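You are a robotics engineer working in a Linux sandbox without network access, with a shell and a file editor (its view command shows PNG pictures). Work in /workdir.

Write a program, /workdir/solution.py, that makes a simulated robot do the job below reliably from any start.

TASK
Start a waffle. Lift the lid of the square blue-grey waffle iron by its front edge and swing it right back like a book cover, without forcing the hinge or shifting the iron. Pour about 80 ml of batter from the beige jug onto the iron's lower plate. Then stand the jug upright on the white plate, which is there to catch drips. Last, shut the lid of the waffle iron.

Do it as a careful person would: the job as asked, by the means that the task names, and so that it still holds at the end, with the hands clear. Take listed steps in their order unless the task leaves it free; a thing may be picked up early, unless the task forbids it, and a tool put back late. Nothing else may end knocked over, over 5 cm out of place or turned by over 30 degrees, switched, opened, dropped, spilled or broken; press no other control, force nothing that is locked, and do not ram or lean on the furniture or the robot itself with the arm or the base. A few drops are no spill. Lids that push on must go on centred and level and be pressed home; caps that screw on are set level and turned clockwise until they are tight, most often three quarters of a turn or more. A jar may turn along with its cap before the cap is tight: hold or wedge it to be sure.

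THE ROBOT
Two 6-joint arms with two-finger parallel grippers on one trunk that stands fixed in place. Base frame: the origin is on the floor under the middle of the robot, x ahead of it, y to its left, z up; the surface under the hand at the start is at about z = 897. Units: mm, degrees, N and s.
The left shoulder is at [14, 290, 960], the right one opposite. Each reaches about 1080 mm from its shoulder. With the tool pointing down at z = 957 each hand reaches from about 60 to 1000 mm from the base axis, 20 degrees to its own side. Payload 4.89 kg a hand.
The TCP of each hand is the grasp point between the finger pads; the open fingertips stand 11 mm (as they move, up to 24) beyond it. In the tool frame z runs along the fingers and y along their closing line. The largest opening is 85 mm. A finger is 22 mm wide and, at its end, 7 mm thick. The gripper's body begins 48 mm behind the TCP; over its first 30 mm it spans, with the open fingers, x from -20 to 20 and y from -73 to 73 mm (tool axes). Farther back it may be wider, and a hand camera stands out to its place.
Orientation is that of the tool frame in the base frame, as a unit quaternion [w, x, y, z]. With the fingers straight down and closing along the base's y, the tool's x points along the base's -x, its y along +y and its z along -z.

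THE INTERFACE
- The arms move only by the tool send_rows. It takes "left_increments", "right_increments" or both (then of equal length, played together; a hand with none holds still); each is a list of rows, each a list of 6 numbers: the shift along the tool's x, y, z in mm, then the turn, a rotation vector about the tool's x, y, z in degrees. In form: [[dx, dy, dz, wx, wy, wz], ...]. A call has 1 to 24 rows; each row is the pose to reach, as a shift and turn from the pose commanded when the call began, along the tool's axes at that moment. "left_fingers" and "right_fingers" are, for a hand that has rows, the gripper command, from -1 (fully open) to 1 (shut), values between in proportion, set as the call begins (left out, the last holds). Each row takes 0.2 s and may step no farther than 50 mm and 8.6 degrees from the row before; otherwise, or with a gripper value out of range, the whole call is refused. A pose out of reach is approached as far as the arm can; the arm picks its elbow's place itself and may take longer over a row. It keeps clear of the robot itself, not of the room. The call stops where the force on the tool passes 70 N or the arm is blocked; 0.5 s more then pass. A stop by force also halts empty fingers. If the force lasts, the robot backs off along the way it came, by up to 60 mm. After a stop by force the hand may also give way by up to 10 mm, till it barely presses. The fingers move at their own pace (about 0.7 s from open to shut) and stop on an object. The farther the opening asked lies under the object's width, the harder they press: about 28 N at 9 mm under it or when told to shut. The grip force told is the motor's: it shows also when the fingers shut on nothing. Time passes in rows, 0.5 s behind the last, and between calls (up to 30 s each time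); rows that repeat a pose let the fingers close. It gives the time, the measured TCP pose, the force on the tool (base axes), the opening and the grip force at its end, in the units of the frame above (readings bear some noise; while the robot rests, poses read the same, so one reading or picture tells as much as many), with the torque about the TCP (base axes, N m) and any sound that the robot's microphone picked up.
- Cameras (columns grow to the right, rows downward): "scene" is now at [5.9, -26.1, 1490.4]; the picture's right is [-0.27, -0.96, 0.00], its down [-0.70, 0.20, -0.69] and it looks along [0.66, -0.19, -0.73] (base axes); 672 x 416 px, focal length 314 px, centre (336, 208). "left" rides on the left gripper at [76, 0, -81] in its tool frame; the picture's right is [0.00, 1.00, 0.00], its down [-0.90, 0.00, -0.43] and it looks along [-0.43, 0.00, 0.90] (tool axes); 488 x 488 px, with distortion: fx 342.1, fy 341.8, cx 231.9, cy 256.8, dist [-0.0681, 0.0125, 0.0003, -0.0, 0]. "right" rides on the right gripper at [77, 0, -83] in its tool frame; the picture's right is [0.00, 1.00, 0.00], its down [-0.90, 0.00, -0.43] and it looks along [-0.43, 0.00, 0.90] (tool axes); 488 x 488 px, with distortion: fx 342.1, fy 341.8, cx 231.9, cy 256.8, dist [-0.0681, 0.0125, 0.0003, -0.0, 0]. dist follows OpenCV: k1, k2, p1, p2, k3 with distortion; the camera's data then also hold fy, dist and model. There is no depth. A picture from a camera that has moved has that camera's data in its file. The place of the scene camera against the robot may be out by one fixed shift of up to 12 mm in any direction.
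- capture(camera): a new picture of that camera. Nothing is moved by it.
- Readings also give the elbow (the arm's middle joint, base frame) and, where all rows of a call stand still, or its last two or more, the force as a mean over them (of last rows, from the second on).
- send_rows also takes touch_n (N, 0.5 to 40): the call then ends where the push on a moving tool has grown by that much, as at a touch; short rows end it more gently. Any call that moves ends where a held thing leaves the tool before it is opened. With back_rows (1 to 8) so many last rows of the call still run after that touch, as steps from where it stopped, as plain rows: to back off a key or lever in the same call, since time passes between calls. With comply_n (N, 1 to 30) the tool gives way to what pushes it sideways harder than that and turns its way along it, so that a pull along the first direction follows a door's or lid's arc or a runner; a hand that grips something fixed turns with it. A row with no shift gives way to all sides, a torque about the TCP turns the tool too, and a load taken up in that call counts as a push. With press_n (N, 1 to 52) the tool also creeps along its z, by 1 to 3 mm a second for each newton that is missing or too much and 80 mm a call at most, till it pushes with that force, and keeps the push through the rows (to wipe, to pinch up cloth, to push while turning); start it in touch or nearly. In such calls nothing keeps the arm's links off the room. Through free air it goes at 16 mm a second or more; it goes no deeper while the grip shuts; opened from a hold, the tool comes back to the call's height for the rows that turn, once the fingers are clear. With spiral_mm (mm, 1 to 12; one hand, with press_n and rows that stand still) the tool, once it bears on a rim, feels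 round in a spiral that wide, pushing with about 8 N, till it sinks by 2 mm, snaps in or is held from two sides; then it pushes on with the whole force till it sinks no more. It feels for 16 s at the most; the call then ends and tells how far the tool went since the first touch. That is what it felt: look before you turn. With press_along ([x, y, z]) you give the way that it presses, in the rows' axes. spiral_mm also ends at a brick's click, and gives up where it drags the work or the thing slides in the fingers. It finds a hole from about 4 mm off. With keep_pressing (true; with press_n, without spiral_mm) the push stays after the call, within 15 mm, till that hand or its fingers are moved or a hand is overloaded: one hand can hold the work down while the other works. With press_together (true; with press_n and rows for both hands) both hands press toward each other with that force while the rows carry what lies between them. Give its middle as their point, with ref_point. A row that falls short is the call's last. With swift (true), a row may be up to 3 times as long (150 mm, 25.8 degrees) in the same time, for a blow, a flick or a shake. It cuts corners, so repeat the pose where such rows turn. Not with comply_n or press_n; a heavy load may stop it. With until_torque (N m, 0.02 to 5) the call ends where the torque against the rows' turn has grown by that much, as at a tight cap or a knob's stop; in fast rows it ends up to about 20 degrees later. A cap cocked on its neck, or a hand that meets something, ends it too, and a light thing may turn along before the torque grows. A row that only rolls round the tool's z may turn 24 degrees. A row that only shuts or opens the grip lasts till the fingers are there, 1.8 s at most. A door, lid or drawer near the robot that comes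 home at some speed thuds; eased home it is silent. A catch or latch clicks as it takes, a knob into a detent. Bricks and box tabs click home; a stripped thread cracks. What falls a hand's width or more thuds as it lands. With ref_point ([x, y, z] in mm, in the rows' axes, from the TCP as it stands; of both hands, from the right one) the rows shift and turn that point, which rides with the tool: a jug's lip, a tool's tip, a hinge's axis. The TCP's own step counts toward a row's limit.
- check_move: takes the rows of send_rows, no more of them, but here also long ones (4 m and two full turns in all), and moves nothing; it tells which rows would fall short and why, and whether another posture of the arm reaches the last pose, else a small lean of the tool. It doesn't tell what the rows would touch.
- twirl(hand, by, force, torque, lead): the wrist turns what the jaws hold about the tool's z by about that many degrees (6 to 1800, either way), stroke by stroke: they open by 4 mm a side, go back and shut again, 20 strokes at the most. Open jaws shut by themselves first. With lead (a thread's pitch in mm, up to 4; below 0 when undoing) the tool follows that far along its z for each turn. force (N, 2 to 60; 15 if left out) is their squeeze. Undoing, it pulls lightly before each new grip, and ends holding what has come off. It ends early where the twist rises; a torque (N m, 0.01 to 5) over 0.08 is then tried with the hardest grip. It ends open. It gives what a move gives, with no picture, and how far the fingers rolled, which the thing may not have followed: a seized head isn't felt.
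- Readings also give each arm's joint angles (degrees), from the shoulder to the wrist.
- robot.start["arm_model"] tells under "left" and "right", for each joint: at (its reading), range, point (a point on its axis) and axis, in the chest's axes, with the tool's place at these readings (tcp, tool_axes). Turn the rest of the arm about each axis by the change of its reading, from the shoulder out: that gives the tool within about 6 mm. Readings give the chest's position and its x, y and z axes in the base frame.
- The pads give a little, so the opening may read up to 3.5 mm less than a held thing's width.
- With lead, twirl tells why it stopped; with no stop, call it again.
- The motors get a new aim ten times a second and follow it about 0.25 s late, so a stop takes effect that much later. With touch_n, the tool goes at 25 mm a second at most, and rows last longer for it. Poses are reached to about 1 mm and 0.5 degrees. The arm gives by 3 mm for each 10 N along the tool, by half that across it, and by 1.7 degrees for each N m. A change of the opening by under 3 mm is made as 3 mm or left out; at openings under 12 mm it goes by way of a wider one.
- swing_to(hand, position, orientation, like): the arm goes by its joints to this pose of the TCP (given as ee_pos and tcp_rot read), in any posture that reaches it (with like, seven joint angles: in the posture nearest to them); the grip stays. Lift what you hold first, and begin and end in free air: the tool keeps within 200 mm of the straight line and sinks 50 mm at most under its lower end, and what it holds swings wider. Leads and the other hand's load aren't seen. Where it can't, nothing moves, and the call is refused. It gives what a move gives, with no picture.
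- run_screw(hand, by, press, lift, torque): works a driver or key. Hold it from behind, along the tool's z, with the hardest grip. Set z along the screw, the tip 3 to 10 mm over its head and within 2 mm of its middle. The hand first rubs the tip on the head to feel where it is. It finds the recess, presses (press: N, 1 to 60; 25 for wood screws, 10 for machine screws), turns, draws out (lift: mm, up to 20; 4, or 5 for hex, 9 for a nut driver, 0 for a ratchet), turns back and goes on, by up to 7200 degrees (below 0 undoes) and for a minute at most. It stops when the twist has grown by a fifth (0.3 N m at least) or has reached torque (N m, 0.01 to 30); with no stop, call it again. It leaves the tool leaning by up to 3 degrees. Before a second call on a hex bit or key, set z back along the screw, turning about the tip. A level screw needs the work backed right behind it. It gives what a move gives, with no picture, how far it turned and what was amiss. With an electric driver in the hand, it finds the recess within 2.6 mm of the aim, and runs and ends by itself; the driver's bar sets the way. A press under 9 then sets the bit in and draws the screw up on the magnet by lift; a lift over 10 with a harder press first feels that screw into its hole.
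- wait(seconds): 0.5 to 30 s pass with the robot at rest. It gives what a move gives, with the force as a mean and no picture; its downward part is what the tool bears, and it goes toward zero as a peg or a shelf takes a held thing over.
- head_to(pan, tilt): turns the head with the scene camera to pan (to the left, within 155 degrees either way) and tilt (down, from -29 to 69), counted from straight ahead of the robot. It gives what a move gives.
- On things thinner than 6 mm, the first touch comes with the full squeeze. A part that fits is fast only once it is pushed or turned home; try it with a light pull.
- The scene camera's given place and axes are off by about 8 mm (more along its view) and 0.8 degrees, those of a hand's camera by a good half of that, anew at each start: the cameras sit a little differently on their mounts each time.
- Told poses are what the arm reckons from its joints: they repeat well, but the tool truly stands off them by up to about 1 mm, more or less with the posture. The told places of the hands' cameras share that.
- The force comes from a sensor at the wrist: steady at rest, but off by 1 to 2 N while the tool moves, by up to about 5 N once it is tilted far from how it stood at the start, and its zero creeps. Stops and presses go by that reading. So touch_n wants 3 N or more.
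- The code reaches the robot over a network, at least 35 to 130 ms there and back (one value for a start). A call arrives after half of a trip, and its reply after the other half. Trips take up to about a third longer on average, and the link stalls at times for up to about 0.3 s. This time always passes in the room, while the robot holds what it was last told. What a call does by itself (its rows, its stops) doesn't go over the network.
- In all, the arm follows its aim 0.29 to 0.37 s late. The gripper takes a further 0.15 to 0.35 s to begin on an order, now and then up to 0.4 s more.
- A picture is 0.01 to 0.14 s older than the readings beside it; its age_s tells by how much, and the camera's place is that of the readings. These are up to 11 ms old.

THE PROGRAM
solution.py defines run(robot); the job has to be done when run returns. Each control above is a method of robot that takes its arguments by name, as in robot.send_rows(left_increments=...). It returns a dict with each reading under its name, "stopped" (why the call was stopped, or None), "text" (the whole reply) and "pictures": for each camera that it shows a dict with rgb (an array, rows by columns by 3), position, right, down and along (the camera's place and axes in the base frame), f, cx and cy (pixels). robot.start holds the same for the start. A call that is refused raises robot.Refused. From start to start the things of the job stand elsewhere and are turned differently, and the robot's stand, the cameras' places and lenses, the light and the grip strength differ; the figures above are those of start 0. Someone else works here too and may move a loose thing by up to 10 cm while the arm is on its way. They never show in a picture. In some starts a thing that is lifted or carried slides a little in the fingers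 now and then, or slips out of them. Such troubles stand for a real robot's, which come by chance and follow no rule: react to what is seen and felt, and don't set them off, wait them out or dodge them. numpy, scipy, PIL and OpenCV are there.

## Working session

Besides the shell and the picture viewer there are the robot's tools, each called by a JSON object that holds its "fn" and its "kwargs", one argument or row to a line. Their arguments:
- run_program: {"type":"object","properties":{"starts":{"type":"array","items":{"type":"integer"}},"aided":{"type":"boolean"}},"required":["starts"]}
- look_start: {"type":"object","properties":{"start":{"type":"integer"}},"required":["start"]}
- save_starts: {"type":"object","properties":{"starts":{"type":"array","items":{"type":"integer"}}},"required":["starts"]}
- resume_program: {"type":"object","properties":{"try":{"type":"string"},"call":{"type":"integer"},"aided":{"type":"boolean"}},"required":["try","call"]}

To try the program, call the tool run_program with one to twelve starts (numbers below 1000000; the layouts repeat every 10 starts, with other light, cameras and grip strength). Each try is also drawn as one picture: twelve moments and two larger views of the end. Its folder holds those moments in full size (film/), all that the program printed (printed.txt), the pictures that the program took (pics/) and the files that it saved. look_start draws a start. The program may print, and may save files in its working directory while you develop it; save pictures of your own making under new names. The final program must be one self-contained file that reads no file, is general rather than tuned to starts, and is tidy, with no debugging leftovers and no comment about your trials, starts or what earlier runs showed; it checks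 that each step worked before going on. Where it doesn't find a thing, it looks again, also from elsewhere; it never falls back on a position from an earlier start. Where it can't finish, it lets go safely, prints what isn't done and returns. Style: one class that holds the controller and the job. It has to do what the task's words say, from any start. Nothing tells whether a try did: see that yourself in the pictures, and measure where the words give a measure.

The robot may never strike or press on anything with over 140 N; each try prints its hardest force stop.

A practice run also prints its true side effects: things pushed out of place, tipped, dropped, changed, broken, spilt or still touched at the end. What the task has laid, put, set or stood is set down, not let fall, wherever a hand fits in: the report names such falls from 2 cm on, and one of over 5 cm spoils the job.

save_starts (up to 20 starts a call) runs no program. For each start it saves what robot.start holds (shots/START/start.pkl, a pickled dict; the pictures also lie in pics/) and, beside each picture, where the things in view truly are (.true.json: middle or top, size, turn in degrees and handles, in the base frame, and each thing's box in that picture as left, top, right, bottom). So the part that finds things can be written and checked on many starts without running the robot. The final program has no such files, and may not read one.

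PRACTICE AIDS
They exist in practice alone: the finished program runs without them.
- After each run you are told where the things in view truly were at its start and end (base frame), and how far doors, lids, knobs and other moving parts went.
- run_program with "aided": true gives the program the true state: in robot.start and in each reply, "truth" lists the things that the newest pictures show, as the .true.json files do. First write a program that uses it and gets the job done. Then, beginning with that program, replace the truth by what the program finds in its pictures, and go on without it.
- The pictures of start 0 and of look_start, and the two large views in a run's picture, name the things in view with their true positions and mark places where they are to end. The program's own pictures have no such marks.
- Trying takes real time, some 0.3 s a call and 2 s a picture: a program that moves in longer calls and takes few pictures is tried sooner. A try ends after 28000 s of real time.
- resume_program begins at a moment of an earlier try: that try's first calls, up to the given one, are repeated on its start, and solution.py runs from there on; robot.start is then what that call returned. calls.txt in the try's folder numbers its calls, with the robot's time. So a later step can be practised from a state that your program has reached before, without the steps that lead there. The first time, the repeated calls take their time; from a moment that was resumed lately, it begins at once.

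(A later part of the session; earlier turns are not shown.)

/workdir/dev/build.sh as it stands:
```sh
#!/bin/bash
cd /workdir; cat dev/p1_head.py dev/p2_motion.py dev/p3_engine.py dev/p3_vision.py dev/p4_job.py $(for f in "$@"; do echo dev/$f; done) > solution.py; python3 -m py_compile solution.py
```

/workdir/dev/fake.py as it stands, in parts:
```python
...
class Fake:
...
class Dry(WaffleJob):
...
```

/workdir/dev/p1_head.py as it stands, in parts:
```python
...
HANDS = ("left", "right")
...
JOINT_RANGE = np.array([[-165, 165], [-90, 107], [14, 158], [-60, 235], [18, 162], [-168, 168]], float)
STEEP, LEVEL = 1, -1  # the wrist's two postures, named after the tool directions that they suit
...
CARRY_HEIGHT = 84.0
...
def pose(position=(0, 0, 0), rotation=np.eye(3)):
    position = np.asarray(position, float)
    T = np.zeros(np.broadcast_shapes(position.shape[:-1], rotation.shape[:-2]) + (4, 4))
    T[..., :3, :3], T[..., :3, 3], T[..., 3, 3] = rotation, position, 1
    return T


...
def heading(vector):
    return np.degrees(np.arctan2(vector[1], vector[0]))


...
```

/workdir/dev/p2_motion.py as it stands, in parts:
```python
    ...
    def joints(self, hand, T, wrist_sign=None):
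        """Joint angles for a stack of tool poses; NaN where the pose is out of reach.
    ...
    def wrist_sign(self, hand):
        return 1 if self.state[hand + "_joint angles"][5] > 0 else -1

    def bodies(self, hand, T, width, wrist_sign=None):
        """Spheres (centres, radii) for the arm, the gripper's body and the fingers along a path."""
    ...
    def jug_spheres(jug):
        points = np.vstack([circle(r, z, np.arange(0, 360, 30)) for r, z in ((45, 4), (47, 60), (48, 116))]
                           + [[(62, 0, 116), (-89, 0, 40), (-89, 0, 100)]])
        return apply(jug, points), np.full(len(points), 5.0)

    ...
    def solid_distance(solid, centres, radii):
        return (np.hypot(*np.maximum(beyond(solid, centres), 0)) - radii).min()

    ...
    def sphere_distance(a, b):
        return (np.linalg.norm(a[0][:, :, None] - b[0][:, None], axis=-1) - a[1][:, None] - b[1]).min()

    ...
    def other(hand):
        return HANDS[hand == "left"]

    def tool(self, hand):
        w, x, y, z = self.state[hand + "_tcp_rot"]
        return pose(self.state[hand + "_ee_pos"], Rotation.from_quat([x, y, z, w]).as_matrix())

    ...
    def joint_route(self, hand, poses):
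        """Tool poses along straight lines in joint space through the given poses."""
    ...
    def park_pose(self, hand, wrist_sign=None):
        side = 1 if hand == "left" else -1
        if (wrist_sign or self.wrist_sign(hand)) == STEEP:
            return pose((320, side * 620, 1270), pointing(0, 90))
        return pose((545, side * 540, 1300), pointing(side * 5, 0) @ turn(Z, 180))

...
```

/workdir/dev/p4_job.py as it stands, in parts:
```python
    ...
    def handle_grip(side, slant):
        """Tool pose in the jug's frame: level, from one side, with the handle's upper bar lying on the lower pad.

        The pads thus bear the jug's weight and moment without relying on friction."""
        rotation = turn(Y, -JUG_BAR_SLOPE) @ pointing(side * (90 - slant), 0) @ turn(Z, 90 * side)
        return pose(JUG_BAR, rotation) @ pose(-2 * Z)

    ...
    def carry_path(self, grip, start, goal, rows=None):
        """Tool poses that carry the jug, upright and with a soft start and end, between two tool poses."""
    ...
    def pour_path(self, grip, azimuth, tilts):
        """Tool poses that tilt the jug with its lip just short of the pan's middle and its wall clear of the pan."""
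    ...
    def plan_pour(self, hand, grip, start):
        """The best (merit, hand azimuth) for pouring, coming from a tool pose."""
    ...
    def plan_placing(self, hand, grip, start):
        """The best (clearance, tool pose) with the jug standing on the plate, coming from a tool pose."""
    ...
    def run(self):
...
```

```bash
cd /workdir; cat dev/p4_job.py; cat dev/p5_debug.py; cat dev/fake.py
```

```text
    # ------------------------------------------------------------------ the lid

    def lid_path(self, style, angles):
        """Tool poses that hold the lid's bar at these lid angles. The round bar turns between the pads."""
        shut_pitch, skew, camera_side, along = style
        angles = np.asarray(angles, float)
        pitch = np.interp(angles, (15, 75), (shut_pitch, 32))
        bar = swung(LID_HINGE, Y, angles) @ np.r_[LID_BAR + along * Y, 1]
        rotation = turn(Y, pitch) @ turn(Z, skew) @ pointing(0, 0) @ turn(Z, 90 * camera_side)
        return self.at["iron"] @ pose(bar[..., :3], rotation) @ pose(-3 * Z)

    def plan_lid(self):
        """The hand and the style of grip that swing the lid with most room to spare."""
        best = (-np.inf, -np.inf, None, None)
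        for hand in HANDS:
            for style in product((35, 48, 60), (0, 25, -25), (1, -1), (0, 15, -15)):
                cost = 0.45 * (style[0] - 35) + 0.2 * abs(style[1]) + 0.2 * abs(style[3])
                if 30 - cost <= best[0]:
                    continue
                arc = self.lid_path(style, np.linspace(0, LID_OPEN, 11))
                path = np.vstack([arc[:1] @ pose(-70 * Z), arc, arc[-1:] @ pose(-70 * Z)])
                free = self.clearance(hand, path, 40, ("lid", "iron"), other=self.park_pose(self.other(hand)))
                if min(free, 30) - cost > best[0]:
                    best = (min(free, 30) - cost, free, hand, style)
        if best[1] < 0:
            raise RuntimeError("the lid's handle cannot be reached")
        return best[2:]

    def take_lid(self):
        """Close a hand on the lid's bar. Returns the hand, the style of its grip and its force reading without load."""
        for _ in range(4):
            hand, style = self.plan_lid()
            self.park(self.other(hand))
            self.travel(hand, self.lid_path(style, self.lid_angle) @ pose(-70 * Z), width=42)
            if self.confirm_lid(hand):
                goal = self.lid_path(style, self.lid_angle)
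                self.drive(hand, straight(self.tool(hand), goal @ pose(-45 * Z), 15)[1:])
                if not self.follow(hand, straight(self.tool(hand), goal, 5)[1:], touch_n=6):
                    self.pause(0.5)
                    zero = self.force(hand)
                    self.set_fingers(hand, 0)
                    if 11 < self.width(hand) < 20:
                        return hand, style, zero
                self.back_off(hand, 42)
            self.locate("iron")
        raise RuntimeError("the lid's handle could not be gripped")

    def back_off(self, hand, width, distance=70):
        """Open the fingers and draw them straight back."""
        self.set_fingers(hand, width)
        here = self.tool(hand)
        self.follow(hand, straight(here, here @ pose(-distance * Z), 10)[1:])

    def force(self, hand):
        return np.array(self.state.get(hand + "_mean force", self.state[hand + "_contact_force"]), float)

    def lead_lid(self, hand, style, end, zero):
        """Lead the gripped lid to an angle in short arcs, giving way to any pull towards or away from the hinge."""
        axes, offset = self.at["iron"][:3, :3], np.zeros(3)
        marks = np.linspace(self.lid_angle, end, int(abs(end - self.lid_angle) / 6) + 2)
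        for start, stop in zip(marks, marks[1:]):
            radial = axes @ turn(Y, start) @ unit(LID_BAR - LID_HINGE)
            force = self.force(hand) - zero
            self.dbg_arc(hand, start, force, radial, offset)
            if np.linalg.norm(force) > 25 or self.width(hand) < 8:
                return None
            change = np.clip(0.18 * (force @ radial), -2, 2) * radial + 0.1 * (force @ axes[:, 1]) * axes[:, 1]
            shares = np.array([0.2, 0.4, 0.6, 0.8, 1, 1, 1])
            path = pose(offset + shares[:, None] * change) @ self.lid_path(style, start + shares * (stop - start))
            offset += change
            if self.follow(hand, path, bound=True):
                return None
            self.lid_angle = stop
        return offset

    def swing_lid(self, opening):
        """Open or shut the lid, and see that it stays so."""
        for _ in range(3):
            hand, style, zero = self.take_lid()
            near, end = (94.0, 98.0) if opening else (5.0, -4.0)
            offset = self.lead_lid(hand, style, near, zero)
            if offset is not None:
                creep = np.linspace(near, end, 25)[1:]
                self.follow(hand, pose(offset) @ self.lid_path(style, creep), bound=True, touch_n=4)
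                self.lid_angle = max(end, 0.0)
            self.back_off(hand, 34)
            if not self.confirm_lid(hand):
                self.locate("iron")
            if self.lid_angle > 95 if opening else self.lid_angle < 1.5:
                return
        raise RuntimeError(f"the lid stands at {self.lid_angle:.0f} degrees")

    # ------------------------------------------------------------------ the jug

    @staticmethod
    def handle_grip(side, slant):
        """Tool pose in the jug's frame: level, from one side, with the handle's upper bar lying on the lower pad.

        The pads thus bear the jug's weight and moment without relying on friction."""
        rotation = turn(Y, -JUG_BAR_SLOPE) @ pointing(side * (90 - slant), 0) @ turn(Z, 90 * side)
        return pose(JUG_BAR, rotation) @ pose(-2 * Z)

    @staticmethod
    def upright(grip, position, azimuth):
        """Jug poses, upright at a position and turned so that the hand that holds it points towards an azimuth."""
        return pose(position, turn(Z, np.asarray(azimuth) - heading(grip[:3, 2])))

    def carry_path(self, grip, start, goal, rows=None):
        """Tool poses that carry the jug, upright and with a soft start and end, between two tool poses."""
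        a, b = (T @ np.linalg.inv(grip) for T in (start, goal))
        azimuths = heading(start[:3, 2]), heading(goal[:3, 2])
        if rows is None:
            rows = int(max(gap(a, b)[0] / 13, abs(azimuths[1] - azimuths[0]) / 3.5, gap(start, goal)[0] / 16)) + 4
        s = (1 - np.cos(np.linspace(0, np.pi, rows + 1)[1:])) / 2
        position = a[:3, 3] + s[:, None] * (b[:3, 3] - a[:3, 3])
        return self.upright(grip, position, azimuths[0] + s * (azimuths[1] - azimuths[0])) @ grip

    def pour_path(self, grip, azimuth, tilts):
        """Tool poses that tilt the jug with its lip just short of the pan's middle and its wall clear of the pan."""
        iron, tilts = self.at["iron"], np.atleast_1d(np.asarray(tilts, float))
        facing = self.upright(grip, np.zeros(3), azimuth)[:3, :3]
        to_edge = PAN_HALF / np.abs(iron[:3, :2].T @ facing[:, 0]).max() - 12
        angle = np.radians(np.maximum(tilts, 1))
        height = CARRY_HEIGHT + np.minimum(JUG_HEIGHT * np.cos(angle), to_edge / np.tan(angle))
        lip = iron[:3, 3] - 18 * facing[:, 0] + height[:, None] * Z
        return pose(lip, facing @ turn(Y, tilts)) @ pose((-JUG_RADIUS, 0, -JUG_HEIGHT)) @ grip

    def room_to_carry(self, hand, path, grip, touching=()):
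        """The clearance for a level hand along a path, with the other hand parked."""
        return self.clearance(hand, path, 28, touching, grip, self.park_pose(self.other(hand)), LEVEL)

    def plan_pour(self, hand, grip, start):
        """The best (merit, hand azimuth) for pouring, coming from a tool pose."""
        options = []
        for azimuth in range(-80, 81, 10):
            tilting = self.pour_path(grip, azimuth, np.linspace(0, 78, 7))
            free = self.room_to_carry(hand, np.vstack([self.carry_path(grip, start, tilting[0], 6), tilting]), grip, ("iron",))
            options.append((min(free, 35) - 0.02 * abs(azimuth - heading(start[:3, 2])), azimuth))
        return max(options)

    def plan_placing(self, hand, grip, start):
        """The best (clearance, tool pose) with the jug standing on the plate, coming from a tool pose."""
        options = []
        for azimuth in range(-90, 91, 15):
            jug = self.upright(grip, self.at["plate"][:3, 3] + PLATE_FLOOR * Z, azimuth)
            T = jug @ grip
            way = self.carry_path(grip, start, pose((CARRY_HEIGHT - PLATE_FLOOR) * Z) @ T, 5)
            free = min(self.room_to_carry(hand, np.vstack([way, [T]]), grip, ("counter", "plate")),
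                       self.room_to_carry(hand, T @ pose(-70 * Z), None, ("jug",)))
            room_at_lid = np.linalg.norm(apply(jug, [JUG_BAR]) - apply(self.at["iron"], [LID_BAR - 60 * X]))
            merit = min(free, 20) + 0.05 * min(room_at_lid, 150) - 0.02 * abs(azimuth - heading(start[:3, 2]))
            options.append((merit, free, T))
        return max(options, key=lambda option: option[0])[1:]

    def plan_jug(self):
        """The hand and the grip with which the jug can be picked up, poured from and put on the plate."""
        best = (0.0, None, None)
        for slant, side, hand in product((0, 10, -10, 20), (1, -1), HANDS):
            grip, cost = self.handle_grip(side, slant), 1.2 * abs(slant)
            T = self.at["jug"] @ grip
            before, lifted = T @ pose(-70 * Z), pose(CARRY_HEIGHT * Z) @ T
            free = min(self.room_to_carry(hand, [pose(70 * Z) @ before, before, T, lifted], None, ("jug",)) + 10, 35)
            if free - cost > best[0]:
                free = min(free, self.plan_pour(hand, grip, lifted)[0])
            if free - cost > best[0]:
                free = min(free, self.plan_placing(hand, grip, lifted)[0] + 10)
            if free - cost > best[0]:
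                best = (free - cost, hand, grip)
        if best[1] is None:
            raise RuntimeError("the jug's handle cannot be reached")
        return best[1:]

    def take_jug(self):
        """Grip the jug by its handle and lift it."""
        for _ in range(5):
            self.locate("jug")
            hand, grip = self.plan_jug()
            self.set_wrist(self.other(hand), STEEP)
            self.park(self.other(hand))
            self.set_wrist(hand, LEVEL)
            self.travel(hand, self.at["jug"] @ grip @ pose(-70 * Z), width=28)
            if not self.confirm_jug(hand):
                continue
            goal = self.at["jug"] @ grip
            self.drive(hand, straight(self.tool(hand), goal @ pose(-45 * Z), 12)[1:])
            if not self.follow(hand, straight(self.tool(hand), goal, 4)[1:], touch_n=4):
                self.set_fingers(hand, 0)
                if 8 < self.width(hand) < 17:
                    self.holder, self.grip = hand, grip
                    self.watch_grip()
                    self.carry(straight(goal, pose(15 * Z) @ goal, 3)[1:])
                    self.carry(self.carry_path(self.grip, self.aim[hand], pose(CARRY_HEIGHT * Z) @ goal))
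                    self.watch_grip()
                    return
            self.back_off(hand, 28)
        raise RuntimeError("the jug's handle could not be gripped")

    def carry(self, path):
        """Follow a path with the jug, and see that it is still held."""
        self.drive(self.holder, path)
        if self.width(self.holder) < 6:
            raise RuntimeError("the jug has slipped from the fingers")

    def plan_gauging(self):
        """A tool pose for holding the jug, over the plate if possible, and one for looking straight into it."""
        hand, start = self.holder, self.aim[self.holder]
        spots = [self.at["plate"][:3, 3] + CARRY_HEIGHT * Z, *apply(self.room, [(-235, y, CARRY_HEIGHT) for y in (0, -100)])]
        best = (0.0, None, None)
        for (rank, spot), azimuth in product(enumerate(spots), (0, 30, -30, 60, -60)):
            cost = 5 * rank + 0.02 * abs(azimuth - heading(start[:3, 2]))
            if 25 - cost <= best[0]:
                continue
            T = self.upright(self.grip, spot, azimuth) @ self.grip
            free = min(25, self.room_to_carry(hand, self.carry_path(self.grip, start, T, 5), self.grip),
                       self.plan_pour(hand, self.grip, T)[0])
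            if free - cost > best[0]:
                room, _, view = self.viewpoint([self.other(hand)], spot + JUG_HEIGHT * Z, (165,), (103.5,),
                                               (0, 30, -30, 60, -60, 90, -90, 120, -120, 150, -150), other=T)
                if min(free, room) - cost > best[0]:
                    best = (min(free, room) - cost, T, view)
        if best[1] is None:
            raise RuntimeError("there is no place to look into the jug")
        return best[1:]

    def gauge(self, place, view):
        """Show the jug to the other hand's camera. Returns the ml in it and renews the knowledge of the grip."""
        hand, watcher = self.holder, self.other(self.holder)
        self.carry(self.carry_path(self.grip, self.aim[hand], place))
        for roll in (0, 25, -25):
            self.travel(watcher, swung(self.frame("jug")[:3, 3], Z, roll) @ view, width=85)
            level = self.read_level(watcher)
            if level is not None:
                self.dbg_oblique(watcher)
                self.park(watcher)
                return self.volume_below(level)
        raise RuntimeError("the batter's level cannot be read")

    @staticmethod
    def volume_below(level):
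        """The ml in the upright jug at a level above its foot."""
        low, high = np.interp((JUG_FLOOR, level), (JUG_FLOOR, JUG_HEIGHT), JUG_BORE)
        return np.pi * (level - JUG_FLOOR) * (low * low + low * high + high * high) / 3000

    @staticmethod
    def tilt_that_keeps(volume):
        """The tilt at which just this many ml stay behind the lip."""
        tilts = np.arange(88.0, 0, -0.5)
        z = np.linspace(JUG_FLOOR, JUG_HEIGHT, 200)
        radius = np.interp(z, (JUG_FLOOR, JUG_HEIGHT), JUG_BORE)
        shore = np.clip((JUG_BORE[1] - (JUG_HEIGHT - z) / np.tan(np.radians(tilts))[:, None]) / radius, -1, 1)
        area = radius ** 2 * (np.arccos(shore) - shore * np.sqrt(1 - shore ** 2))
        return float(np.interp(volume, area.mean(1) * (JUG_HEIGHT - JUG_FLOOR) / 1000, tilts))

    def pour_once(self, onset, tilt):
        """Tilt the jug over the pan, slowly from where the batter reaches the lip, let it run, and right the jug."""
        hand = self.holder
        merit, azimuth = self.plan_pour(hand, self.grip, self.aim[hand])
        if merit < 0:
            raise RuntimeError("the pan cannot be reached with the jug")
        self.carry(self.carry_path(self.grip, self.aim[hand], self.pour_path(self.grip, azimuth, 0)[0]))
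        ease = (1 - np.cos(np.linspace(0, np.pi, 25)[1:])) / 2
        dry = min(onset, tilt) - 10
        self.carry(self.pour_path(self.grip, azimuth, dry * ease))
        self.watch_grip()
        self.carry(self.pour_path(self.grip, azimuth, np.linspace(dry, tilt, 25)[1:]))
        self.pause(7)
        self.dbg_pour(onset, tilt)
        self.carry(self.pour_path(self.grip, azimuth, tilt - 20 * ease[1::2]))
        self.carry(self.pour_path(self.grip, azimuth, (tilt - 20) * (1 - ease)))

    def pour(self):
        """Pour the portion in a first, short helping and then the rest, gauging the jug in between."""
        place, view = self.plan_gauging()
        full = left = self.gauge(place, view)
        excess, helping = -3.0, 0.55 * PORTION_ML
        for _ in range(5):
            tilt = self.tilt_that_keeps(left - helping) + excess
            self.pour_once(self.tilt_that_keeps(left), tilt)
            before, left = left, self.gauge(place, view)
            print(f"poured {full - left:.0f} ml of {full:.0f} ml")
            helping = PORTION_ML - (full - left)
            if helping < 7:
                return
            excess = tilt - self.tilt_that_keeps(left) if before - left > 5 else excess + 2
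        raise RuntimeError(f"only {full - left:.0f} ml came out")

    def place_jug(self):
        """Stand the jug on the middle of the plate and let go."""
        hand = self.holder
        for _ in range(4):
            free, T = self.plan_placing(hand, self.grip, self.aim[hand])
            if free < 0:
                raise RuntimeError("the plate cannot be reached with the jug")
            self.carry(self.carry_path(self.grip, self.aim[hand], pose((CARRY_HEIGHT - PLATE_FLOOR) * Z) @ T))
            self.carry(self.carry_path(self.grip, self.aim[hand], pose(30 * Z) @ T))
            expected = self.at["plate"]
            self.locate("plate")
            shift = self.at["plate"][:3, 3] - expected[:3, 3]
            if np.linalg.norm(shift) < 35:
                break
            self.park(self.other(hand))
            self.carry(self.carry_path(self.grip, self.aim[hand], pose((CARRY_HEIGHT - PLATE_FLOOR) * Z) @ T))
        self.park(self.other(hand))
        self.carry(self.carry_path(self.grip, self.aim[hand], pose(shift + 20 * Z) @ T))
        self.set_down(pose(shift) @ T)
        self.set_wrist(hand, STEEP)
        self.locate("jug")

    def set_down(self, standing):
        """Lower the jug to where it should stand till its weight is taken, and draw the finger out of the handle."""
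        hand = self.holder
        self.carry(straight(self.aim[hand], pose(8 * Z) @ standing, 4)[1:])
        stop = self.follow(hand, straight(self.tool(hand), pose(-8 * Z) @ standing, 0.8)[1:], touch_n=4.5)
        self.dbg_land(stop, standing)
        self.at["jug"], self.holder = standing @ np.linalg.inv(self.grip), None
        self.back_off(hand, 28)

    # ------------------------------------------------------------------ the job

    def pour_batter(self):
        self.take_jug()
        self.pour()

    def run(self):
        steps = [("find the iron, the jug and the plate", self.survey), ("open the lid", lambda: self.swing_lid(True)),
                 ("pour the batter", self.pour_batter), ("stand the jug on the plate", self.place_jug),
                 ("shut the lid", lambda: self.swing_lid(False))]
        for index, (name, step) in enumerate(steps):
            step()
            print(round(self.state["t"]), "done:", name)
        for hand in HANDS:
            self.park(hand)


class Debug(WaffleJob):
    OBLIQUE = True
    count = 0
    seen = {}
    def look(self, camera):
        import pickle, inspect
        real = self.robot.capture
        class R:
            def capture(_, camera):
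                r = real(camera=camera); self.last = r; return r
        robot, self.robot = self.robot, R()
        view = WaffleJob.look(self, camera)
        self.robot = robot
        self.seen = {t['name']: t for t in self.last.get('truth') or []}
        self.count += 1
        tag = inspect.stack()[1].function
        pickle.dump({'pic': self.last['pictures'][camera], 'cam': camera, 'truth': self.last.get('truth'), 'tool': {h: self.tool(h) for h in HANDS},
                     'width': {h: self.width(h) for h in HANDS}, 'sign': {h: self.wrist_sign(h) for h in HANDS}, 'mount': dict(self.mount), 'at': dict(self.at),
                     'holder': self.holder, 'grip': self.grip, 'lid': self.lid_angle, 'state': {k: v for k, v in self.state.items() if 'force' in k or 'moment' in k}}, open(f'{self.count:02d}_{tag}.pkl', 'wb'))
        return view
    def note(self, what, support, T, extra):
        np.set_printoptions(precision=1, suppress=True, linewidth=200)
        out = ''
        j, l, p = [self.seen.get(n) for n in ('batter jug', 'waffle iron lid', 'side plate')]
        if 'iron' in what and l:
            out = f"err {T[:3, 3] - (l['pivot'][0] - 100, l['pivot'][1], 897)} yaw {heading(T[:3, 0]):.1f} lid true {l['now']}"
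        elif 'plate' in what and p:
            out = f"err {T[:2, 3] - p['centre'][:2]}"
        elif j and 'iron' not in what and 'plate' not in what:
            out = f"err {apply(T, [(-21, 0, 60)])[0] - j['centre']} yaw {(heading(np.cross(T[:3, 1], Z)) - j['yaw'] + 180) % 360 - 180:.1f} tilt {lean(T):.1f} true {j['tilt']}"
        elif not self.seen:
            out = f"at {T[:3, 3]} yaw {heading(np.cross(T[:3, 1], Z)):.1f} tilt {lean(T):.1f}"
        if self.holder:
            g = np.linalg.inv(T) @ self.tool(self.holder); side = np.sign(g[1, 2])
            d = np.linalg.inv(self.handle_grip(side, 0)) @ g
            if 'plate' not in what: out += f" | grip {g[:3, 3] - JUG_BAR} {np.degrees(Rotation.from_matrix(g[:3,:3] @ self.handle_grip(side, 0)[:3,:3].T).as_rotvec())} w {self.width(self.holder)}"
        print(round(self.state['t']), what, round(float(support), 2), np.round(extra, 2).tolist(), out)
    def dbg_arc(self, hand, start, force, radial, offset):
        self.arc = max(getattr(self, 'arc', 0), np.linalg.norm(force))
    def swing_lid(self, opening):
        self.arc = 0
        WaffleJob.swing_lid(self, opening)
        print('   lid force', round(self.arc, 1))
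    def dbg_pour(self, onset, tilt):
        print('   onset', round(onset, 2), 'tilt', round(tilt, 2))
        self.watch_grip()
    def dbg_land(self, stop, standing):
        print('   landed', stop, (self.tool(self.holder) - standing)[:3, 3])
    def dbg_oblique(self, watcher):
        if not self.OBLIQUE: return
        here, c = self.aim[watcher], apply(self.frame('jug'), [(0, 0, 100)])[0]
        for axis, deg in ((here[:3, 1], 24), (here[:3, 1], -24), (np.cross(here[:3, 1], Z), 24), (np.cross(here[:3, 1], Z), -24)):
            T = pose(25 * Z) @ swung(c, axis, deg) @ here
            path = straight(self.tool(watcher), T, 25, 6)[1:]
            if self.clearance(watcher, path, 85) > 5:
                self.drive(watcher, path); self.pause(0.5); self.look(watcher)
                self.drive(watcher, straight(self.tool(watcher), here, 25, 6)[1:])
    def plan_jug(self):
        r = WaffleJob.plan_jug(self); print('   jug plan', r[0], round(heading(r[1][:3, 2])), 'azimuth', round(heading((self.at['jug'] @ r[1])[:3, 2]))); return r
    def plan_lid(self):
        r = WaffleJob.plan_lid(self); print('   lid plan', r); return r


def run(robot):
    Debug(robot).run()
"""kinematic dry run of the planner on saved and random layouts"""
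import sys,json,pickle,time,os
exec(''.join(open('/workdir/dev/'+f).read() for f in ('p1_head.py','p2_motion.py','p3_engine.py','p3_vision.py','p4_job.py')))
def quat(T):
    q=Rotation.from_matrix(T[:3,:3]).as_quat(); return [q[3],*q[:3]]
class Fake:
    def __init__(s,n):
        s.start=pickle.load(open(f'/workdir/shots/{n%20}/start.pkl','rb')); s.start.pop('pictures')
        th={}
        for c in ['scene','left','right']:
            for t in json.load(open(f'/workdir/shots/{n%20}/pics/000_{c}.true.json'))['things']: th[t['name']]=t
        l=th['waffle iron lid']; j=th['batter jug']; R=turn(Z,j['yaw'])
        s.true={'iron':on_counter(l['pivot'][0]-100,l['pivot'][1]),'plate':on_counter(*th['side plate']['centre'][:2]),'jug':pose(np.array(j['centre'])-R@[-21,0,60],R)}
        if n>=20:
            rng=np.random.default_rng(n)
            while True:
                I=s.true['iron'][:2,3]; big=n>=1000
                J=I+(rng.uniform(-275,-170),rng.uniform(-420,-60) if big else rng.uniform(-330,-100)); P=I+(rng.uniform(-265,-215),rng.uniform(-30,150) if big else rng.uniform(40,150))
                T=on_counter(*J,rng.uniform(-180,180)); h=apply(T,[(-90,0,0)])[0][:2]
                inside=lambda p,m:(p[0]>I[0]-125-m and abs(p[1]-I[1])<100+m) or (p[0]>I[0]-109-m and p[1]<I[1]-240+m)
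                if np.linalg.norm(J-P)>175 and np.linalg.norm(h-P)>120 and not inside(J,60) and not inside(h,15): break
            s.true['jug']=T; s.true['plate']=on_counter(*P)
        s.st=dict(s.start); s.calls=0
    def send_rows(s,**k):
        s.calls+=1
        for h in HANDS:
            if h+'_increments' in k:
                rows=np.array(k[h+'_increments']); w,x,y,z=s.st[h+'_tcp_rot']
                T=pose(s.st[h+'_ee_pos'],Rotation.from_quat([x,y,z,w]).as_matrix())
                P=[T]+[T@pose(r[:3],Rotation.from_rotvec(np.radians(r[3:])).as_matrix()) for r in rows]
                for a,b in zip(P,P[1:]):
                    g=gap(a,b); assert g[0]<=50 and g[1]<=8.6,g
                s.st[h+'_ee_pos']=P[-1][:3,3]; s.st[h+'_tcp_rot']=quat(P[-1]); s.st['t']+=0.2*len(rows)+0.5
                if h+'_fingers' in k: s.st[h+'_grip_width']=max(13,(1-k[h+'_fingers'])*42.5)
                s.st[h+'_mean force']=[0,0,0]
        s.st['stopped']='touch' if k.get('touch_n')==4.5 else None
        return dict(s.st)
    def swing_to(s,hand,position,orientation,like):
        s.st[hand+'_ee_pos']=position; s.st[hand+'_tcp_rot']=orientation; s.st[hand+'_joint angles']=like; s.st['t']+=5; return dict(s.st)
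    def head_to(s,**k): return dict(s.st)
    def wait(s,seconds): s.st['t']+=seconds; return dict(s.st)
    class Refused(Exception): pass
class Dry(WaffleJob):
    levels=None
    def look(s,c): return None
    def fit(s,view,thing,guess,extra=0.0,**k):
        if thing=='batter':
            s.levels=s.levels or [42,35,30]; return 1,guess,s.levels.pop(0)
        if thing=='iron': return 1,s.robot.true['iron'],s.lid_angle
        if thing=='plate': return 1,s.robot.true['plate'],0
        if thing=='body' and 'jug' not in s.at: return 1,s.robot.true['jug'],0
        return 1,guess,extra
    def note(s,*a): pass
    dbg_arc=dbg_pour=dbg_land=dbg_oblique=note
    def plan_lid(s):
        r=super().plan_lid(); s.log.append(f'lid {r[0][0]} {r[1]}'); return r
    def plan_jug(s):
        r=super().plan_jug(); s.log.append(f"jug {r[0][0]} {round(heading(r[1][:3,2]))} az {round(heading((s.at['jug']@r[1])[:3,2]))} pour {np.round(s.plan_pour(r[0],r[1],pose(84*Z)@s.at['jug']@r[1]))}"); return r
    def plan_gauging(s):
        r=super().plan_gauging(); s.log.append(f"gauge {np.linalg.norm((r[0]@np.linalg.inv(s.grip)-s.at['plate'])[:2,3]):.0f} {round(heading(r[0][:3,2]))}"); return r
def dry(n):
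    global print
    t=time.time(); f=Fake(n); d=Dry(f); d.log=[]; out=[]; import builtins; print=lambda *a:out.append(' '.join(map(str,a)))
    try: d.run()
    except RuntimeError as e: d.log.append(f'FAIL {e}')
    d.log+=['FAIL '+o for o in out if 'not done' in o.lower()]
    builtins.print(n,(f.true['jug']-f.true['iron'])[:2,3].round(),round(heading(f.true['jug'][:3,0])),(f.true['plate']-f.true['iron'])[:2,3].round(),' | '.join(d.log),f.calls,round(f.st['t']),round(time.time()-t,1),flush=True)
if __name__=='__main__':
    for n in range(int(sys.argv[1]),int(sys.argv[2])): dry(n)
```

```bash
cd /workdir; sed -i 's/def look(s,c): return None/def look(s,c): return SimpleNamespace(frame=np.eye(4))/' dev/fake.py; time python3 dev/fake.py 0 10
```

```text
0 [-186. -328.] -100 [-230.  100.] lid l (35, 0, 1, 0) | jug r 90 az -10 pour [30. 40.] | gauge 0 30 | lid r (48, 0, -1, -15) | FAIL no free way for the right arm 69 242 1.3
1 [-299. -216.] -106 [-265.  123.] lid l (35, 0, 1, 0) | jug l 90 az -16 pour [24. 30.] | gauge 0 0 | lid l (60, 0, -1, 0) 99 316 1.4
2 [-214. -148.] -61 [-252.   93.] lid l (35, 0, 1, 0) | jug r 90 az 29 pour [13. 30.] | gauge 0 30 | lid l (60, 0, -1, -15) 92 295 1.1
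3 [-262. -196.] -102 [-230.  100.] lid l (35, 0, 1, 0) | jug l 80 az -22 pour [19. 20.] | gauge 0 0 | lid l (48, 25, -1, 0) 100 311 1.6
4 [-228. -267.] 122 [-265.  122.] lid l (35, 0, 1, 0) | jug r -90 az 32 pour [4. 0.] | gauge 0 30 | lid l (60, 0, -1, 0) 97 295 1.1
5 [-229. -317.] 101 [-264.   69.] lid l (35, 0, 1, 0) | FAIL the jug's handle cannot be reached 29 70 0.2
6 [-181. -192.] 14 [-262.  121.] lid l (35, 0, 1, 0) | jug l -90 az -76 pour [ 13. -60.] | gauge 124 -60 | lid l (60, 0, -1, 0) 98 302 1.4
7 [-243. -118.] -10 [-230.  100.] lid l (35, 0, 1, 0) | FAIL the jug's handle cannot be reached 29 71 0.3
8 [-272. -138.] -120 [-230.  100.] lid l (35, 0, 1, 15) | jug l 90 az -30 pour [23. 30.] | gauge 0 0 | lid l (60, 0, -1, -15) 98 306 1.1
9 [-282. -163.] -130 [-254.  146.] lid l (35, 0, 1, 0) | jug l 90 az -40 pour [26. 30.] | gauge 147 -30 | FAIL no free way for the right arm 62 213 1.1
real	0m11.007s
user	0m11.158s
sys	0m0.040s
```

```bash
cd /workdir; cat > dev/why.py <<'EOF'
import sys
sys.argv=[sys.argv[0]]+sys.argv[1:]
exec(open('/workdir/dev/fake.py').read().split("if __name__")[0])
def why(d,hand,path,width=28,touching=(),grip=None,other=None,wrist_sign=LEVEL):
    self=d
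    path = np.reshape(path, (-1, 4, 4))
    q = self.joints(hand, path, wrist_sign); q[:, 4] = np.abs(q[:, 4])
    bad=~((q > JOINT_RANGE[:, 0]) & (q < JOINT_RANGE[:, 1]))
    if bad.any(): return 'joint %s %s'%(np.flatnonzero(bad.any(0)), q[bad].round())
    if np.any(np.abs(np.diff(q[:, 5])) > 170): return 'wrap'
    parts = self.bodies(hand, path, width, wrist_sign)
    if grip is not None: parts["jug"] = self.jug_spheres(path @ np.linalg.inv(grip))
    far_hand = self.other(hand)
    far_pose = (self.park_pose(far_hand) if other is None else other)[None]
    far_parts = list(self.bodies(far_hand, far_pose, 85).values())
    if self.holder == far_hand: far_parts.append(self.jug_spheres(far_pose @ np.linalg.inv(self.grip)))
    own_arm = parts["arm"][0][:, :-4], parts["arm"][1][:-4]
    trunk = (np.eye(4), (-200, -110, 0), (110, 110, 1700), 0)
    free = []
    for part, spheres in parts.items():
        for name, solids in self.solids().items():
            if part == "jug" and name == "jug" or part in ("fingers", "jug") and name in touching: continue
            if part == "hand" and name in touching and name in ("jug", "lid"): continue
            allowance = -15 if part == "arm" else 10 if part == "jug" else 0
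            free += [(round(self.solid_distance(solid, *spheres) + allowance),part,name+str(i)) for i,solid in enumerate(solids)]
        free += [(round(self.sphere_distance(spheres, far) - 20),part,'far') for far in far_parts]
        free.append((round(self.solid_distance(trunk, *spheres)),part,'trunk'))
        if part != "arm": free.append((round(self.sphere_distance(spheres, own_arm) + 15),part,'own'))
    return sorted(free)[:2]
def setup(n):
    f=Fake(n); d=Dry(f); d.log=[]; d.at=dict(f.true); d.room=d.at['iron']; d.lid_angle=98
    for h in HANDS: d.aim[h]=d.park_pose(h)
    return d
if __name__=='__main__':
  for n in map(int,sys.argv[1:]):
    d=setup(n); print('==',n,d.at['iron'][:2,3],d.at['jug'][:2,3],heading(d.at['jug'][:3,0]))
    for slant,side,hand in product((0,20),(1,-1),HANDS):
        grip=d.handle_grip(side,slant); T=d.at['jug']@grip
        if abs(heading(T[:3,2]))>135: continue
        before, lifted = T @ pose(-70 * Z), pose(CARRY_HEIGHT * Z) @ T
        print(hand,side,slant,round(heading(T[:3,2])),'pick',why(d,hand,[pose(70 * Z) @ before, before, T, lifted],28,('jug',)))
        print('     pour',d.plan_pour(hand,grip,lifted),'place',d.plan_placing(hand,grip,lifted)[0])
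        if slant==0:
          for az in range(-80,81,20):
            tilting = d.pour_path(grip, az, np.linspace(0, 78, 7))
            print('        ',az,why(d,hand,d.carry_path(grip, lifted, tilting[0], 6),28,('iron',),grip),why(d,hand,tilting,28,('iron',),grip))
EOF
python3 dev/why.py 5 7
```

```text
== 5 [720. 100.] [ 490.9930111  -217.38582915] 101.0
left -1 0 11 pick joint [4] [171. 171. 166. 166.]
     pour (np.float64(-58.82), -30) place -58.0
         -80 joint [4] [16.  6.] joint [4] [6. 6. 6. 6. 6. 6. 5.]
         -60 [(-58, 'arm', 'trunk'), (-31, 'hand', 'far')] [(43, 'hand', 'neighbours2'), (76, 'arm', 'neighbours2')]
         -40 [(-58, 'arm', 'trunk'), (-28, 'hand', 'far')] [(86, 'hand', 'neighbours2'), (88, 'arm', 'trunk')]
         -20 joint [4] [162.] [(56, 'arm', 'trunk'), (76, 'jug', 'lid0')]
         0 joint [4] [164.] [(25, 'hand', 'neighbours0'), (29, 'arm', 'trunk')]
         20 joint [4] [165.] [(1, 'hand', 'neighbours0'), (21, 'jug', 'lid0')]
         40 joint [1 2 3 4] [166. 166. 166. 166.  nan  nan  nan 166.  nan  nan  nan 167.] joint [1 2 3 4] [ nan  nan  nan 167.  nan  nan  nan 167.  nan  nan  nan 166.  nan  nan
  nan 166.   9. 166. 166. 165.]
         60 joint [1 2 3 4] [167. 171.  nan  nan  nan 175.  nan  nan  nan 179.  nan  nan  nan 177.
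  nan  nan  nan 176.] joint [1 2 3 4] [ nan  nan  nan 176.  nan  nan  nan 176.  nan  nan  nan 176.  nan  nan
  nan 176.  nan  nan  nan 176.  nan  nan  nan 176. 176.]
         80 joint [1 2 3 4] [168.  nan  nan  nan 175.  nan  nan  nan 177.  nan  nan  nan 168.  nan
  nan  nan 162.  nan  nan  nan] joint [1 2 3] [nan nan nan nan nan nan nan nan nan nan nan nan nan nan nan nan nan nan
 nan nan nan]
right -1 0 11 pick [(-19, 'arm', 'trunk'), (-11, 'hand', 'own')]
     pour (np.float64(4.556922560022057), 0) place 4.979545319078625
         -80 joint [1 2 3 4] [168. 165.  nan  nan  nan  nan  nan  nan] joint [1 2 3] [nan nan nan nan nan nan nan nan nan nan nan nan nan nan nan nan nan nan
 nan nan nan]
         -60 joint [4] [178. 167. 162.] joint [1 2 3 4] [162. 162. 162. 162. 163.  nan  nan  nan 163.  nan  nan  nan 164.]
         -40 joint [4] [171. 175.] joint [4] [175. 175. 175. 175. 175. 175. 175.]
         -20 [(5, 'fingers', 'jug0'), (15, 'fingers', 'jug1')] [(2, 'arm', 'trunk'), (43, 'hand', 'own')]
         0 [(5, 'fingers', 'jug0'), (15, 'fingers', 'jug1')] [(25, 'hand', 'neighbours0'), (28, 'arm', 'trunk')]
         20 [(-17, 'hand', 'neighbours0'), (2, 'fingers', 'neighbours0')] [(1, 'hand', 'neighbours0'), (3, 'arm', 'neighbours0')]
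         40 [(-62, 'arm', 'neighbours0'), (-32, 'hand', 'neighbours0')] [(-62, 'arm', 'neighbours0'), (-20, 'hand', 'neighbours0')]
         60 [(-62, 'arm', 'neighbours0'), (-45, 'hand', 'neighbours0')] [(-62, 'arm', 'neighbours0'), (-45, 'hand', 'neighbours0')]
         80 joint [2] [8.] joint [1 2 3] [ 8. nan nan nan nan nan nan nan nan nan]
left -1 20 31 pick joint [1 2 3 4] [ nan  nan  nan 169.  nan  nan  nan 169.  13. 173. 173.]
     pour (np.float64(-inf), 80) place -inf
right -1 20 31 pick joint [2 4] [159.   3. 169.   3.]
     pour (np.float64(0.8381105165021585), 10) place 3.3885124279343337
== 7 [720.   0.] [ 476.68096281 -117.64661173] -9.999999999999998
left 1 0 80 pick joint [1 2 3] [nan nan nan nan nan nan nan nan nan  8.]
     pour (np.float64(-60.2), 70) place -62.0
         -80 joint [4] [175.  12.] joint [4] [12. 12. 12. 12. 12. 13. 13.]
         -60 joint [4] [170.] [(-15, 'fingers', 'lid0'), (5, 'jug', 'lid0')]
         -40 joint [4] [165.] [(2, 'fingers', 'lid0'), (5, 'jug', 'lid0')]
         -20 joint [4] [166.] [(11, 'hand', 'neighbours2'), (21, 'jug', 'lid0')]
         0 joint [4] [178.] [(12, 'hand', 'neighbours2'), (35, 'jug', 'neighbours2')]
         20 joint [4] [170. 167.] [(16, 'hand', 'neighbours2'), (31, 'arm', 'trunk')]
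         40 joint [4] [175. 173. 168.] joint [4] [168. 168. 168. 168. 169. 169. 169.]
         60 joint [4] [165. 168.] joint [4] [168. 168. 168. 168. 168. 169. 169.]
         80 joint [2] [13.] joint [1 2 3] [10. nan nan nan nan nan nan]
right 1 0 80 pick joint [3 4] [256.  16. 271.  16. 267.   2. 251.   2.]
     pour (np.float64(-inf), 80) place -inf
         -80 joint [1 2 3 4] [ 15.  13. 170.  nan  nan  nan 164.  nan  nan  nan] joint [1 2 3] [nan nan nan nan nan nan nan nan nan nan nan nan nan nan nan nan nan nan
 nan nan nan]
         -60 joint [1 2 3 4] [ 14.  nan  nan  nan 179.  nan  nan  nan 171.] joint [1 2 3 4] [ nan  nan  nan 171.  nan  nan  nan 171.  nan  nan  nan 171.  nan  nan
  nan 171.  nan  nan  nan 171.  nan  nan  nan 171.  nan  nan  nan 170.]
         -40 joint [1 2 3 4] [ 12.  nan  nan  nan 164.  nan  nan  nan 172.] joint [1 2 3 4] [ nan  nan  nan 172.  nan  nan  nan 172.  nan  nan  nan 172.  nan  nan
  nan 172.  nan  nan  nan 172.  nan  nan  nan 171.  nan  nan  nan 171.]
         -20 joint [2 4] [10. 12.] joint [1 2 3] [12. nan nan nan nan nan nan  9.]
         0 joint [4] [8.] [(0, 'arm', 'trunk'), (12, 'hand', 'neighbours2')]
         20 joint [4] [6.] [(16, 'hand', 'neighbours2'), (19, 'arm', 'trunk')]
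         40 joint [4] [4.] [(23, 'hand', 'jug0'), (40, 'hand', 'jug1')]
         60 joint [4] [ 2. 13.] [(14, 'arm', 'neighbours0'), (21, 'hand', 'jug0')]
         80 joint [4] [ 1.  5. 11. 15. 17.] joint [4] [18. 18. 17. 16. 16.]
left -1 0 -100 pick joint [4] [ 1.  1. 10. 10.]
     pour (np.float64(-5.349992358510544), 10) place 1.0000000000000568
         -80 joint [4] [10. 11. 13. 15. 17.] joint [4] [18. 18. 17. 16. 16.]
         -60 joint [4] [12.] [(35, 'hand', 'jug0'), (43, 'hand', 'neighbours2')]
         -40 joint [4] [14.] [(22, 'hand', 'jug0'), (33, 'hand', 'jug1')]
         -20 joint [4] [16.] [(19, 'arm', 'trunk'), (21, 'hand', 'jug0')]
         0 joint [4] [17.] [(0, 'arm', 'trunk'), (21, 'hand', 'jug0')]
         20 joint [2] [12.] joint [1 2 3] [12. nan nan nan nan nan nan  9.]
         40 joint [1 2 3 4] [ nan  nan  nan 164.  nan  nan  nan 172.] joint [1 2 3 4] [ nan  nan  nan 172.  nan  nan  nan 172.  nan  nan  nan 172.  nan  nan
  nan 172.  nan  nan  nan 172.  nan  nan  nan 171.  nan  nan  nan 171.]
         60 joint [1 2 3 4] [ nan  nan  nan 180.  nan  nan  nan 171.] joint [1 2 3 4] [ nan  nan  nan 171.  nan  nan  nan 171.  nan  nan  nan 171.  nan  nan
  nan 171.  nan  nan  nan 171.  nan  nan  nan 171.  nan  nan  nan 170.]
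         80 joint [1 2 3 4] [ nan  nan  nan 169.  nan  nan  nan 165.  nan  nan  nan] joint [1 2 3] [nan nan nan nan nan nan nan nan nan nan nan nan nan nan nan nan nan nan
 nan nan nan]
right -1 0 -100 pick [(-62, 'arm', 'counter0'), (-62, 'arm', 'plate0')]
     pour (np.float64(-62.6), -70) place -62.0
         -80 [(-58, 'arm', 'neighbours2'), (-39, 'arm', 'iron1')] joint [1 2 3] [10. nan nan nan nan nan nan]
         -60 joint [4] [165. 168.] joint [4] [168. 168. 168. 168. 168. 169. 169.]
         -40 joint [4] [173. 173. 168.] joint [4] [168. 168. 168. 168. 169. 169. 169.]
         -20 joint [4] [167. 168.] [(21, 'hand', 'jug0'), (31, 'arm', 'trunk')]
         0 joint [4] [179.] [(21, 'hand', 'jug0'), (25, 'hand', 'neighbours0')]
         20 joint [4] [169.] [(1, 'hand', 'neighbours0'), (21, 'jug', 'lid0')]
         40 wrap [(-39, 'arm', 'neighbours0'), (-20, 'hand', 'neighbours0')]
         60 joint [4] [165.] [(-62, 'arm', 'neighbours0'), (-45, 'hand', 'neighbours0')]
         80 joint [4] [170.  12.] joint [4] [12. 12. 12. 12. 12. 13. 13.]
left 1 20 60 pick [(-62, 'arm', 'counter0'), (-58, 'arm', 'trunk')]
     pour (np.float64(-inf), 80) place -62.0
right 1 20 60 pick joint [2 4] [168.   3. 175.   3.]
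     pour (np.float64(1.0942254749620375), 30) place 13.542019947886267
left -1 20 -80 pick [(16, 'fingers', 'plate0'), (27, 'hand', 'neighbours4')]
     pour (np.float64(17.09420764967589), -60) place 34.12510909646014
right -1 20 -80 pick [(-62, 'arm', 'counter0'), (-54, 'arm', 'plate0')]
     pour (np.float64(-inf), 80) place -62.0
```

View /workdir/start0/pics/000_scene.png

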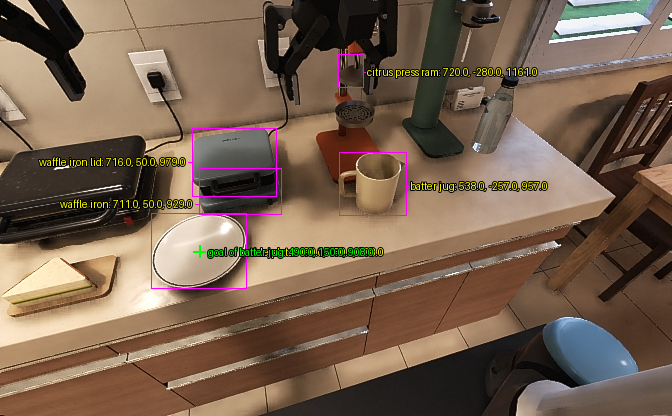

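```bash
cd /workdir; python3 - <<'EOF'
import re
p='dev/p2_motion.py'; s=open(p).read()
s=s.replace('''if part == "jug" and name == "jug" or part in ("fingers", "jug") and name in touching:''','''if name == "jug" and grip is not None or part in ("fingers", "jug") and name in touching:''')
open(p,'w').write(s)
p='dev/why.py'; s=open(p).read()
s=s.replace('''if part == "jug" and name == "jug" or''','''if name == "jug" and grip is not None or''')
open(p,'w').write(s)
EOF
cat > dev/why2.py <<'EOF'
import sys,traceback
exec(open('/workdir/dev/why.py').read().split("if __name__=='__main__':\n  for")[0])
np.set_printoptions(precision=1,suppress=True,linewidth=200)
class D2(Dry):
    def travel(s,hand,goal,width=None):
        try: Dry.travel(s,hand,goal,width)
        except RuntimeError:
            print([f.name for f in traceback.extract_stack()][2:-1])
            a=s.tool(hand); sg=s.wrist_sign(hand)
            print(hand,sg,'from',a[:3,3],a[:3,2],s.joints(hand,a[None]),why(s,hand,a,85,wrist_sign=sg,other=s.aim[s.other(hand)]))
            print('to',goal[:3,3],goal[:3,2],s.joints(hand,goal[None]),why(s,hand,goal,85,wrist_sign=sg,other=s.aim[s.other(hand)]))
            p=s.joint_route(hand,[a,goal]); print([why(s,hand,T,85,wrist_sign=sg,other=s.aim[s.other(hand)])[0] for T in p])
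            raise
for n in map(int,sys.argv[1:]):
    d=D2(Fake(n)); d.log=[]
    try: d.run()
    except RuntimeError as e: print(e)
EOF
python3 dev/why2.py 0 9; python3 dev/fake.py 0 10
```

```text
12 done: find the iron, the jug and the plate
60 done: open the lid
poured 48 ml of 254 ml
poured 82 ml of 254 ml
197 done: pour the batter
237 done: stand the jug on the plate
['<lambda>', 'swing_lid', 'take_lid']
right 1 from [ 320. -620. 1270.] [ 0.  0. -1.] [[-61.7 -22.   88.2  66.2  90.  -61.7]] [(46, 'arm', 'trunk'), (118, 'hand', 'own')]
to [ 803.3   35.  1236.3] [ 0.8  0.  -0.5] [[ 29.3  34.8  59.  148.2 114.5 -73.5]] [(42, 'arm', 'neighbours0'), (49, 'fingers', 'lid0')]
[(46, 'arm', 'trunk'), (61, 'arm', 'trunk'), (75, 'arm', 'trunk'), (88, 'arm', 'trunk'), (99, 'arm', 'trunk'), (108, 'arm', 'trunk'), (83, 'fingers', 'neighbours0'), (49, 'fingers', 'neighbours0'), (17, 'fingers', 'neighbours0'), (-14, 'fingers', 'neighbours0'), (-22, 'fingers', 'neighbours0'), (-37, 'hand', 'neighbours0'), (-45, 'hand', 'neighbours0'), (-45, 'hand', 'neighbours0'), (-45, 'hand', 'neighbours0'), (-45, 'hand', 'neighbours0'), (-45, 'hand', 'neighbours0'), (-45, 'hand', 'neighbours0'), (-45, 'hand', 'neighbours0'), (-45, 'hand', 'neighbours0'), (-45, 'hand', 'neighbours0'), (-32, 'hand', 'neighbours0'), (-32, 'hand', 'neighbours0'), (-34, 'arm', 'neighbours0'), (-37, 'arm', 'neighbours0'), (-34, 'arm', 'neighbours0'), (-12, 'arm', 'neighbours0'), (14, 'arm', 'neighbours0'), (42, 'arm', 'neighbours0')]
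no free way for the right arm
12 done: find the iron, the jug and the plate
59 done: open the lid
poured 48 ml of 254 ml
poured 82 ml of 254 ml
207 done: pour the batter
['place_jug', 'locate', 'inspect_plate', 'go_and_look']
right 1 from [ 320. -620. 1270.] [-0.  0. -1.] [[-61.7 -22.   88.2  66.2  90.  -61.7]] [(46, 'arm', 'trunk'), (118, 'hand', 'own')]
to [ 543.7  198.  1199.2] [-0.1  0.2 -1. ] [[37.9 45.1 19.  66.  76.6 98.2]] [(21, 'arm', 'trunk'), (86, 'arm', 'wall1')]
[(46, 'arm', 'trunk'), (64, 'arm', 'trunk'), (80, 'arm', 'trunk'), (94, 'arm', 'trunk'), (106, 'arm', 'trunk'), (117, 'arm', 'trunk'), (125, 'arm', 'trunk'), (125, 'hand', 'own'), (103, 'fingers', 'neighbours0'), (80, 'fingers', 'neighbours0'), (58, 'fingers', 'neighbours0'), (40, 'fingers', 'neighbours0'), (23, 'fingers', 'neighbours0'), (9, 'fingers', 'neighbours0'), (-3, 'fingers', 'neighbours0'), (-12, 'fingers', 'neighbours0'), (-19, 'fingers', 'neighbours0'), (-19, 'fingers', 'neighbours0'), (-13, 'hand', 'neighbours0'), (-14, 'hand', 'neighbours0'), (3, 'hand', 'wall1'), (6, 'hand', 'wall1'), (11, 'hand', 'wall1'), (18, 'hand', 'wall1'), (25, 'arm', 'neighbours0'), (32, 'arm', 'neighbours0'), (48, 'arm', 'neighbours0'), (40, 'arm', 'trunk'), (31, 'arm', 'trunk'), (21, 'arm', 'trunk')]
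no free way for the right arm
0 [-186. -328.] -100 [-230.  100.] lid l (35, 0, 1, 0) | jug r 90 az -10 pour [34. 40.] | gauge 0 30 | lid r (48, 0, -1, -15) | FAIL no free way for the right arm 69 242 1.4
1 [-299. -216.] -106 [-265.  123.] lid l (35, 0, 1, 0) | jug l 90 az -16 pour [34. 30.] | gauge 0 0 | lid l (60, 0, -1, 0) 99 316 1.4
2 [-214. -148.] -61 [-252.   93.] lid l (35, 0, 1, 0) | jug r 90 az 29 pour [35. 30.] | gauge 0 30 | lid l (60, 0, -1, -15) 92 295 1.1
3 [-262. -196.] -102 [-230.  100.] lid l (35, 0, 1, 0) | jug l 80 az -22 pour [19. 20.] | gauge 0 0 | lid l (48, 25, -1, 0) 100 311 1.7
4 [-228. -267.] 122 [-265.  122.] lid l (35, 0, 1, 0) | jug r -90 az 32 pour [18.  0.] | gauge 0 30 | lid l (60, 0, -1, 0) 97 295 1.3
5 [-229. -317.] 101 [-264.   69.] lid l (35, 0, 1, 0) | jug r -100 az 1 pour [ 18. -10.] | gauge 0 0 | lid l (60, 25, 1, 0) 98 299 1.3
6 [-181. -192.] 14 [-262.  121.] lid l (35, 0, 1, 0) | jug l -90 az -76 pour [ 35. -60.] | gauge 124 -60 | lid l (60, 0, -1, 0) 98 302 1.6
7 [-243. -118.] -10 [-230.  100.] lid l (35, 0, 1, 0) | jug l -70 az -80 pour [ 35. -60.] | gauge 0 -60 | lid r (48, 0, -1, -15) | FAIL no free way for the right arm 75 260 2.1
8 [-272. -138.] -120 [-230.  100.] lid l (35, 0, 1, 15) | jug l 90 az -30 pour [34. 30.] | gauge 0 0 | lid l (60, 0, -1, -15) 98 306 1.1
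9 [-282. -163.] -130 [-254.  146.] lid l (35, 0, 1, 0) | jug l 90 az -40 pour [34. 30.] | gauge 147 -30 | FAIL no free way for the right arm 62 213 1.0
```

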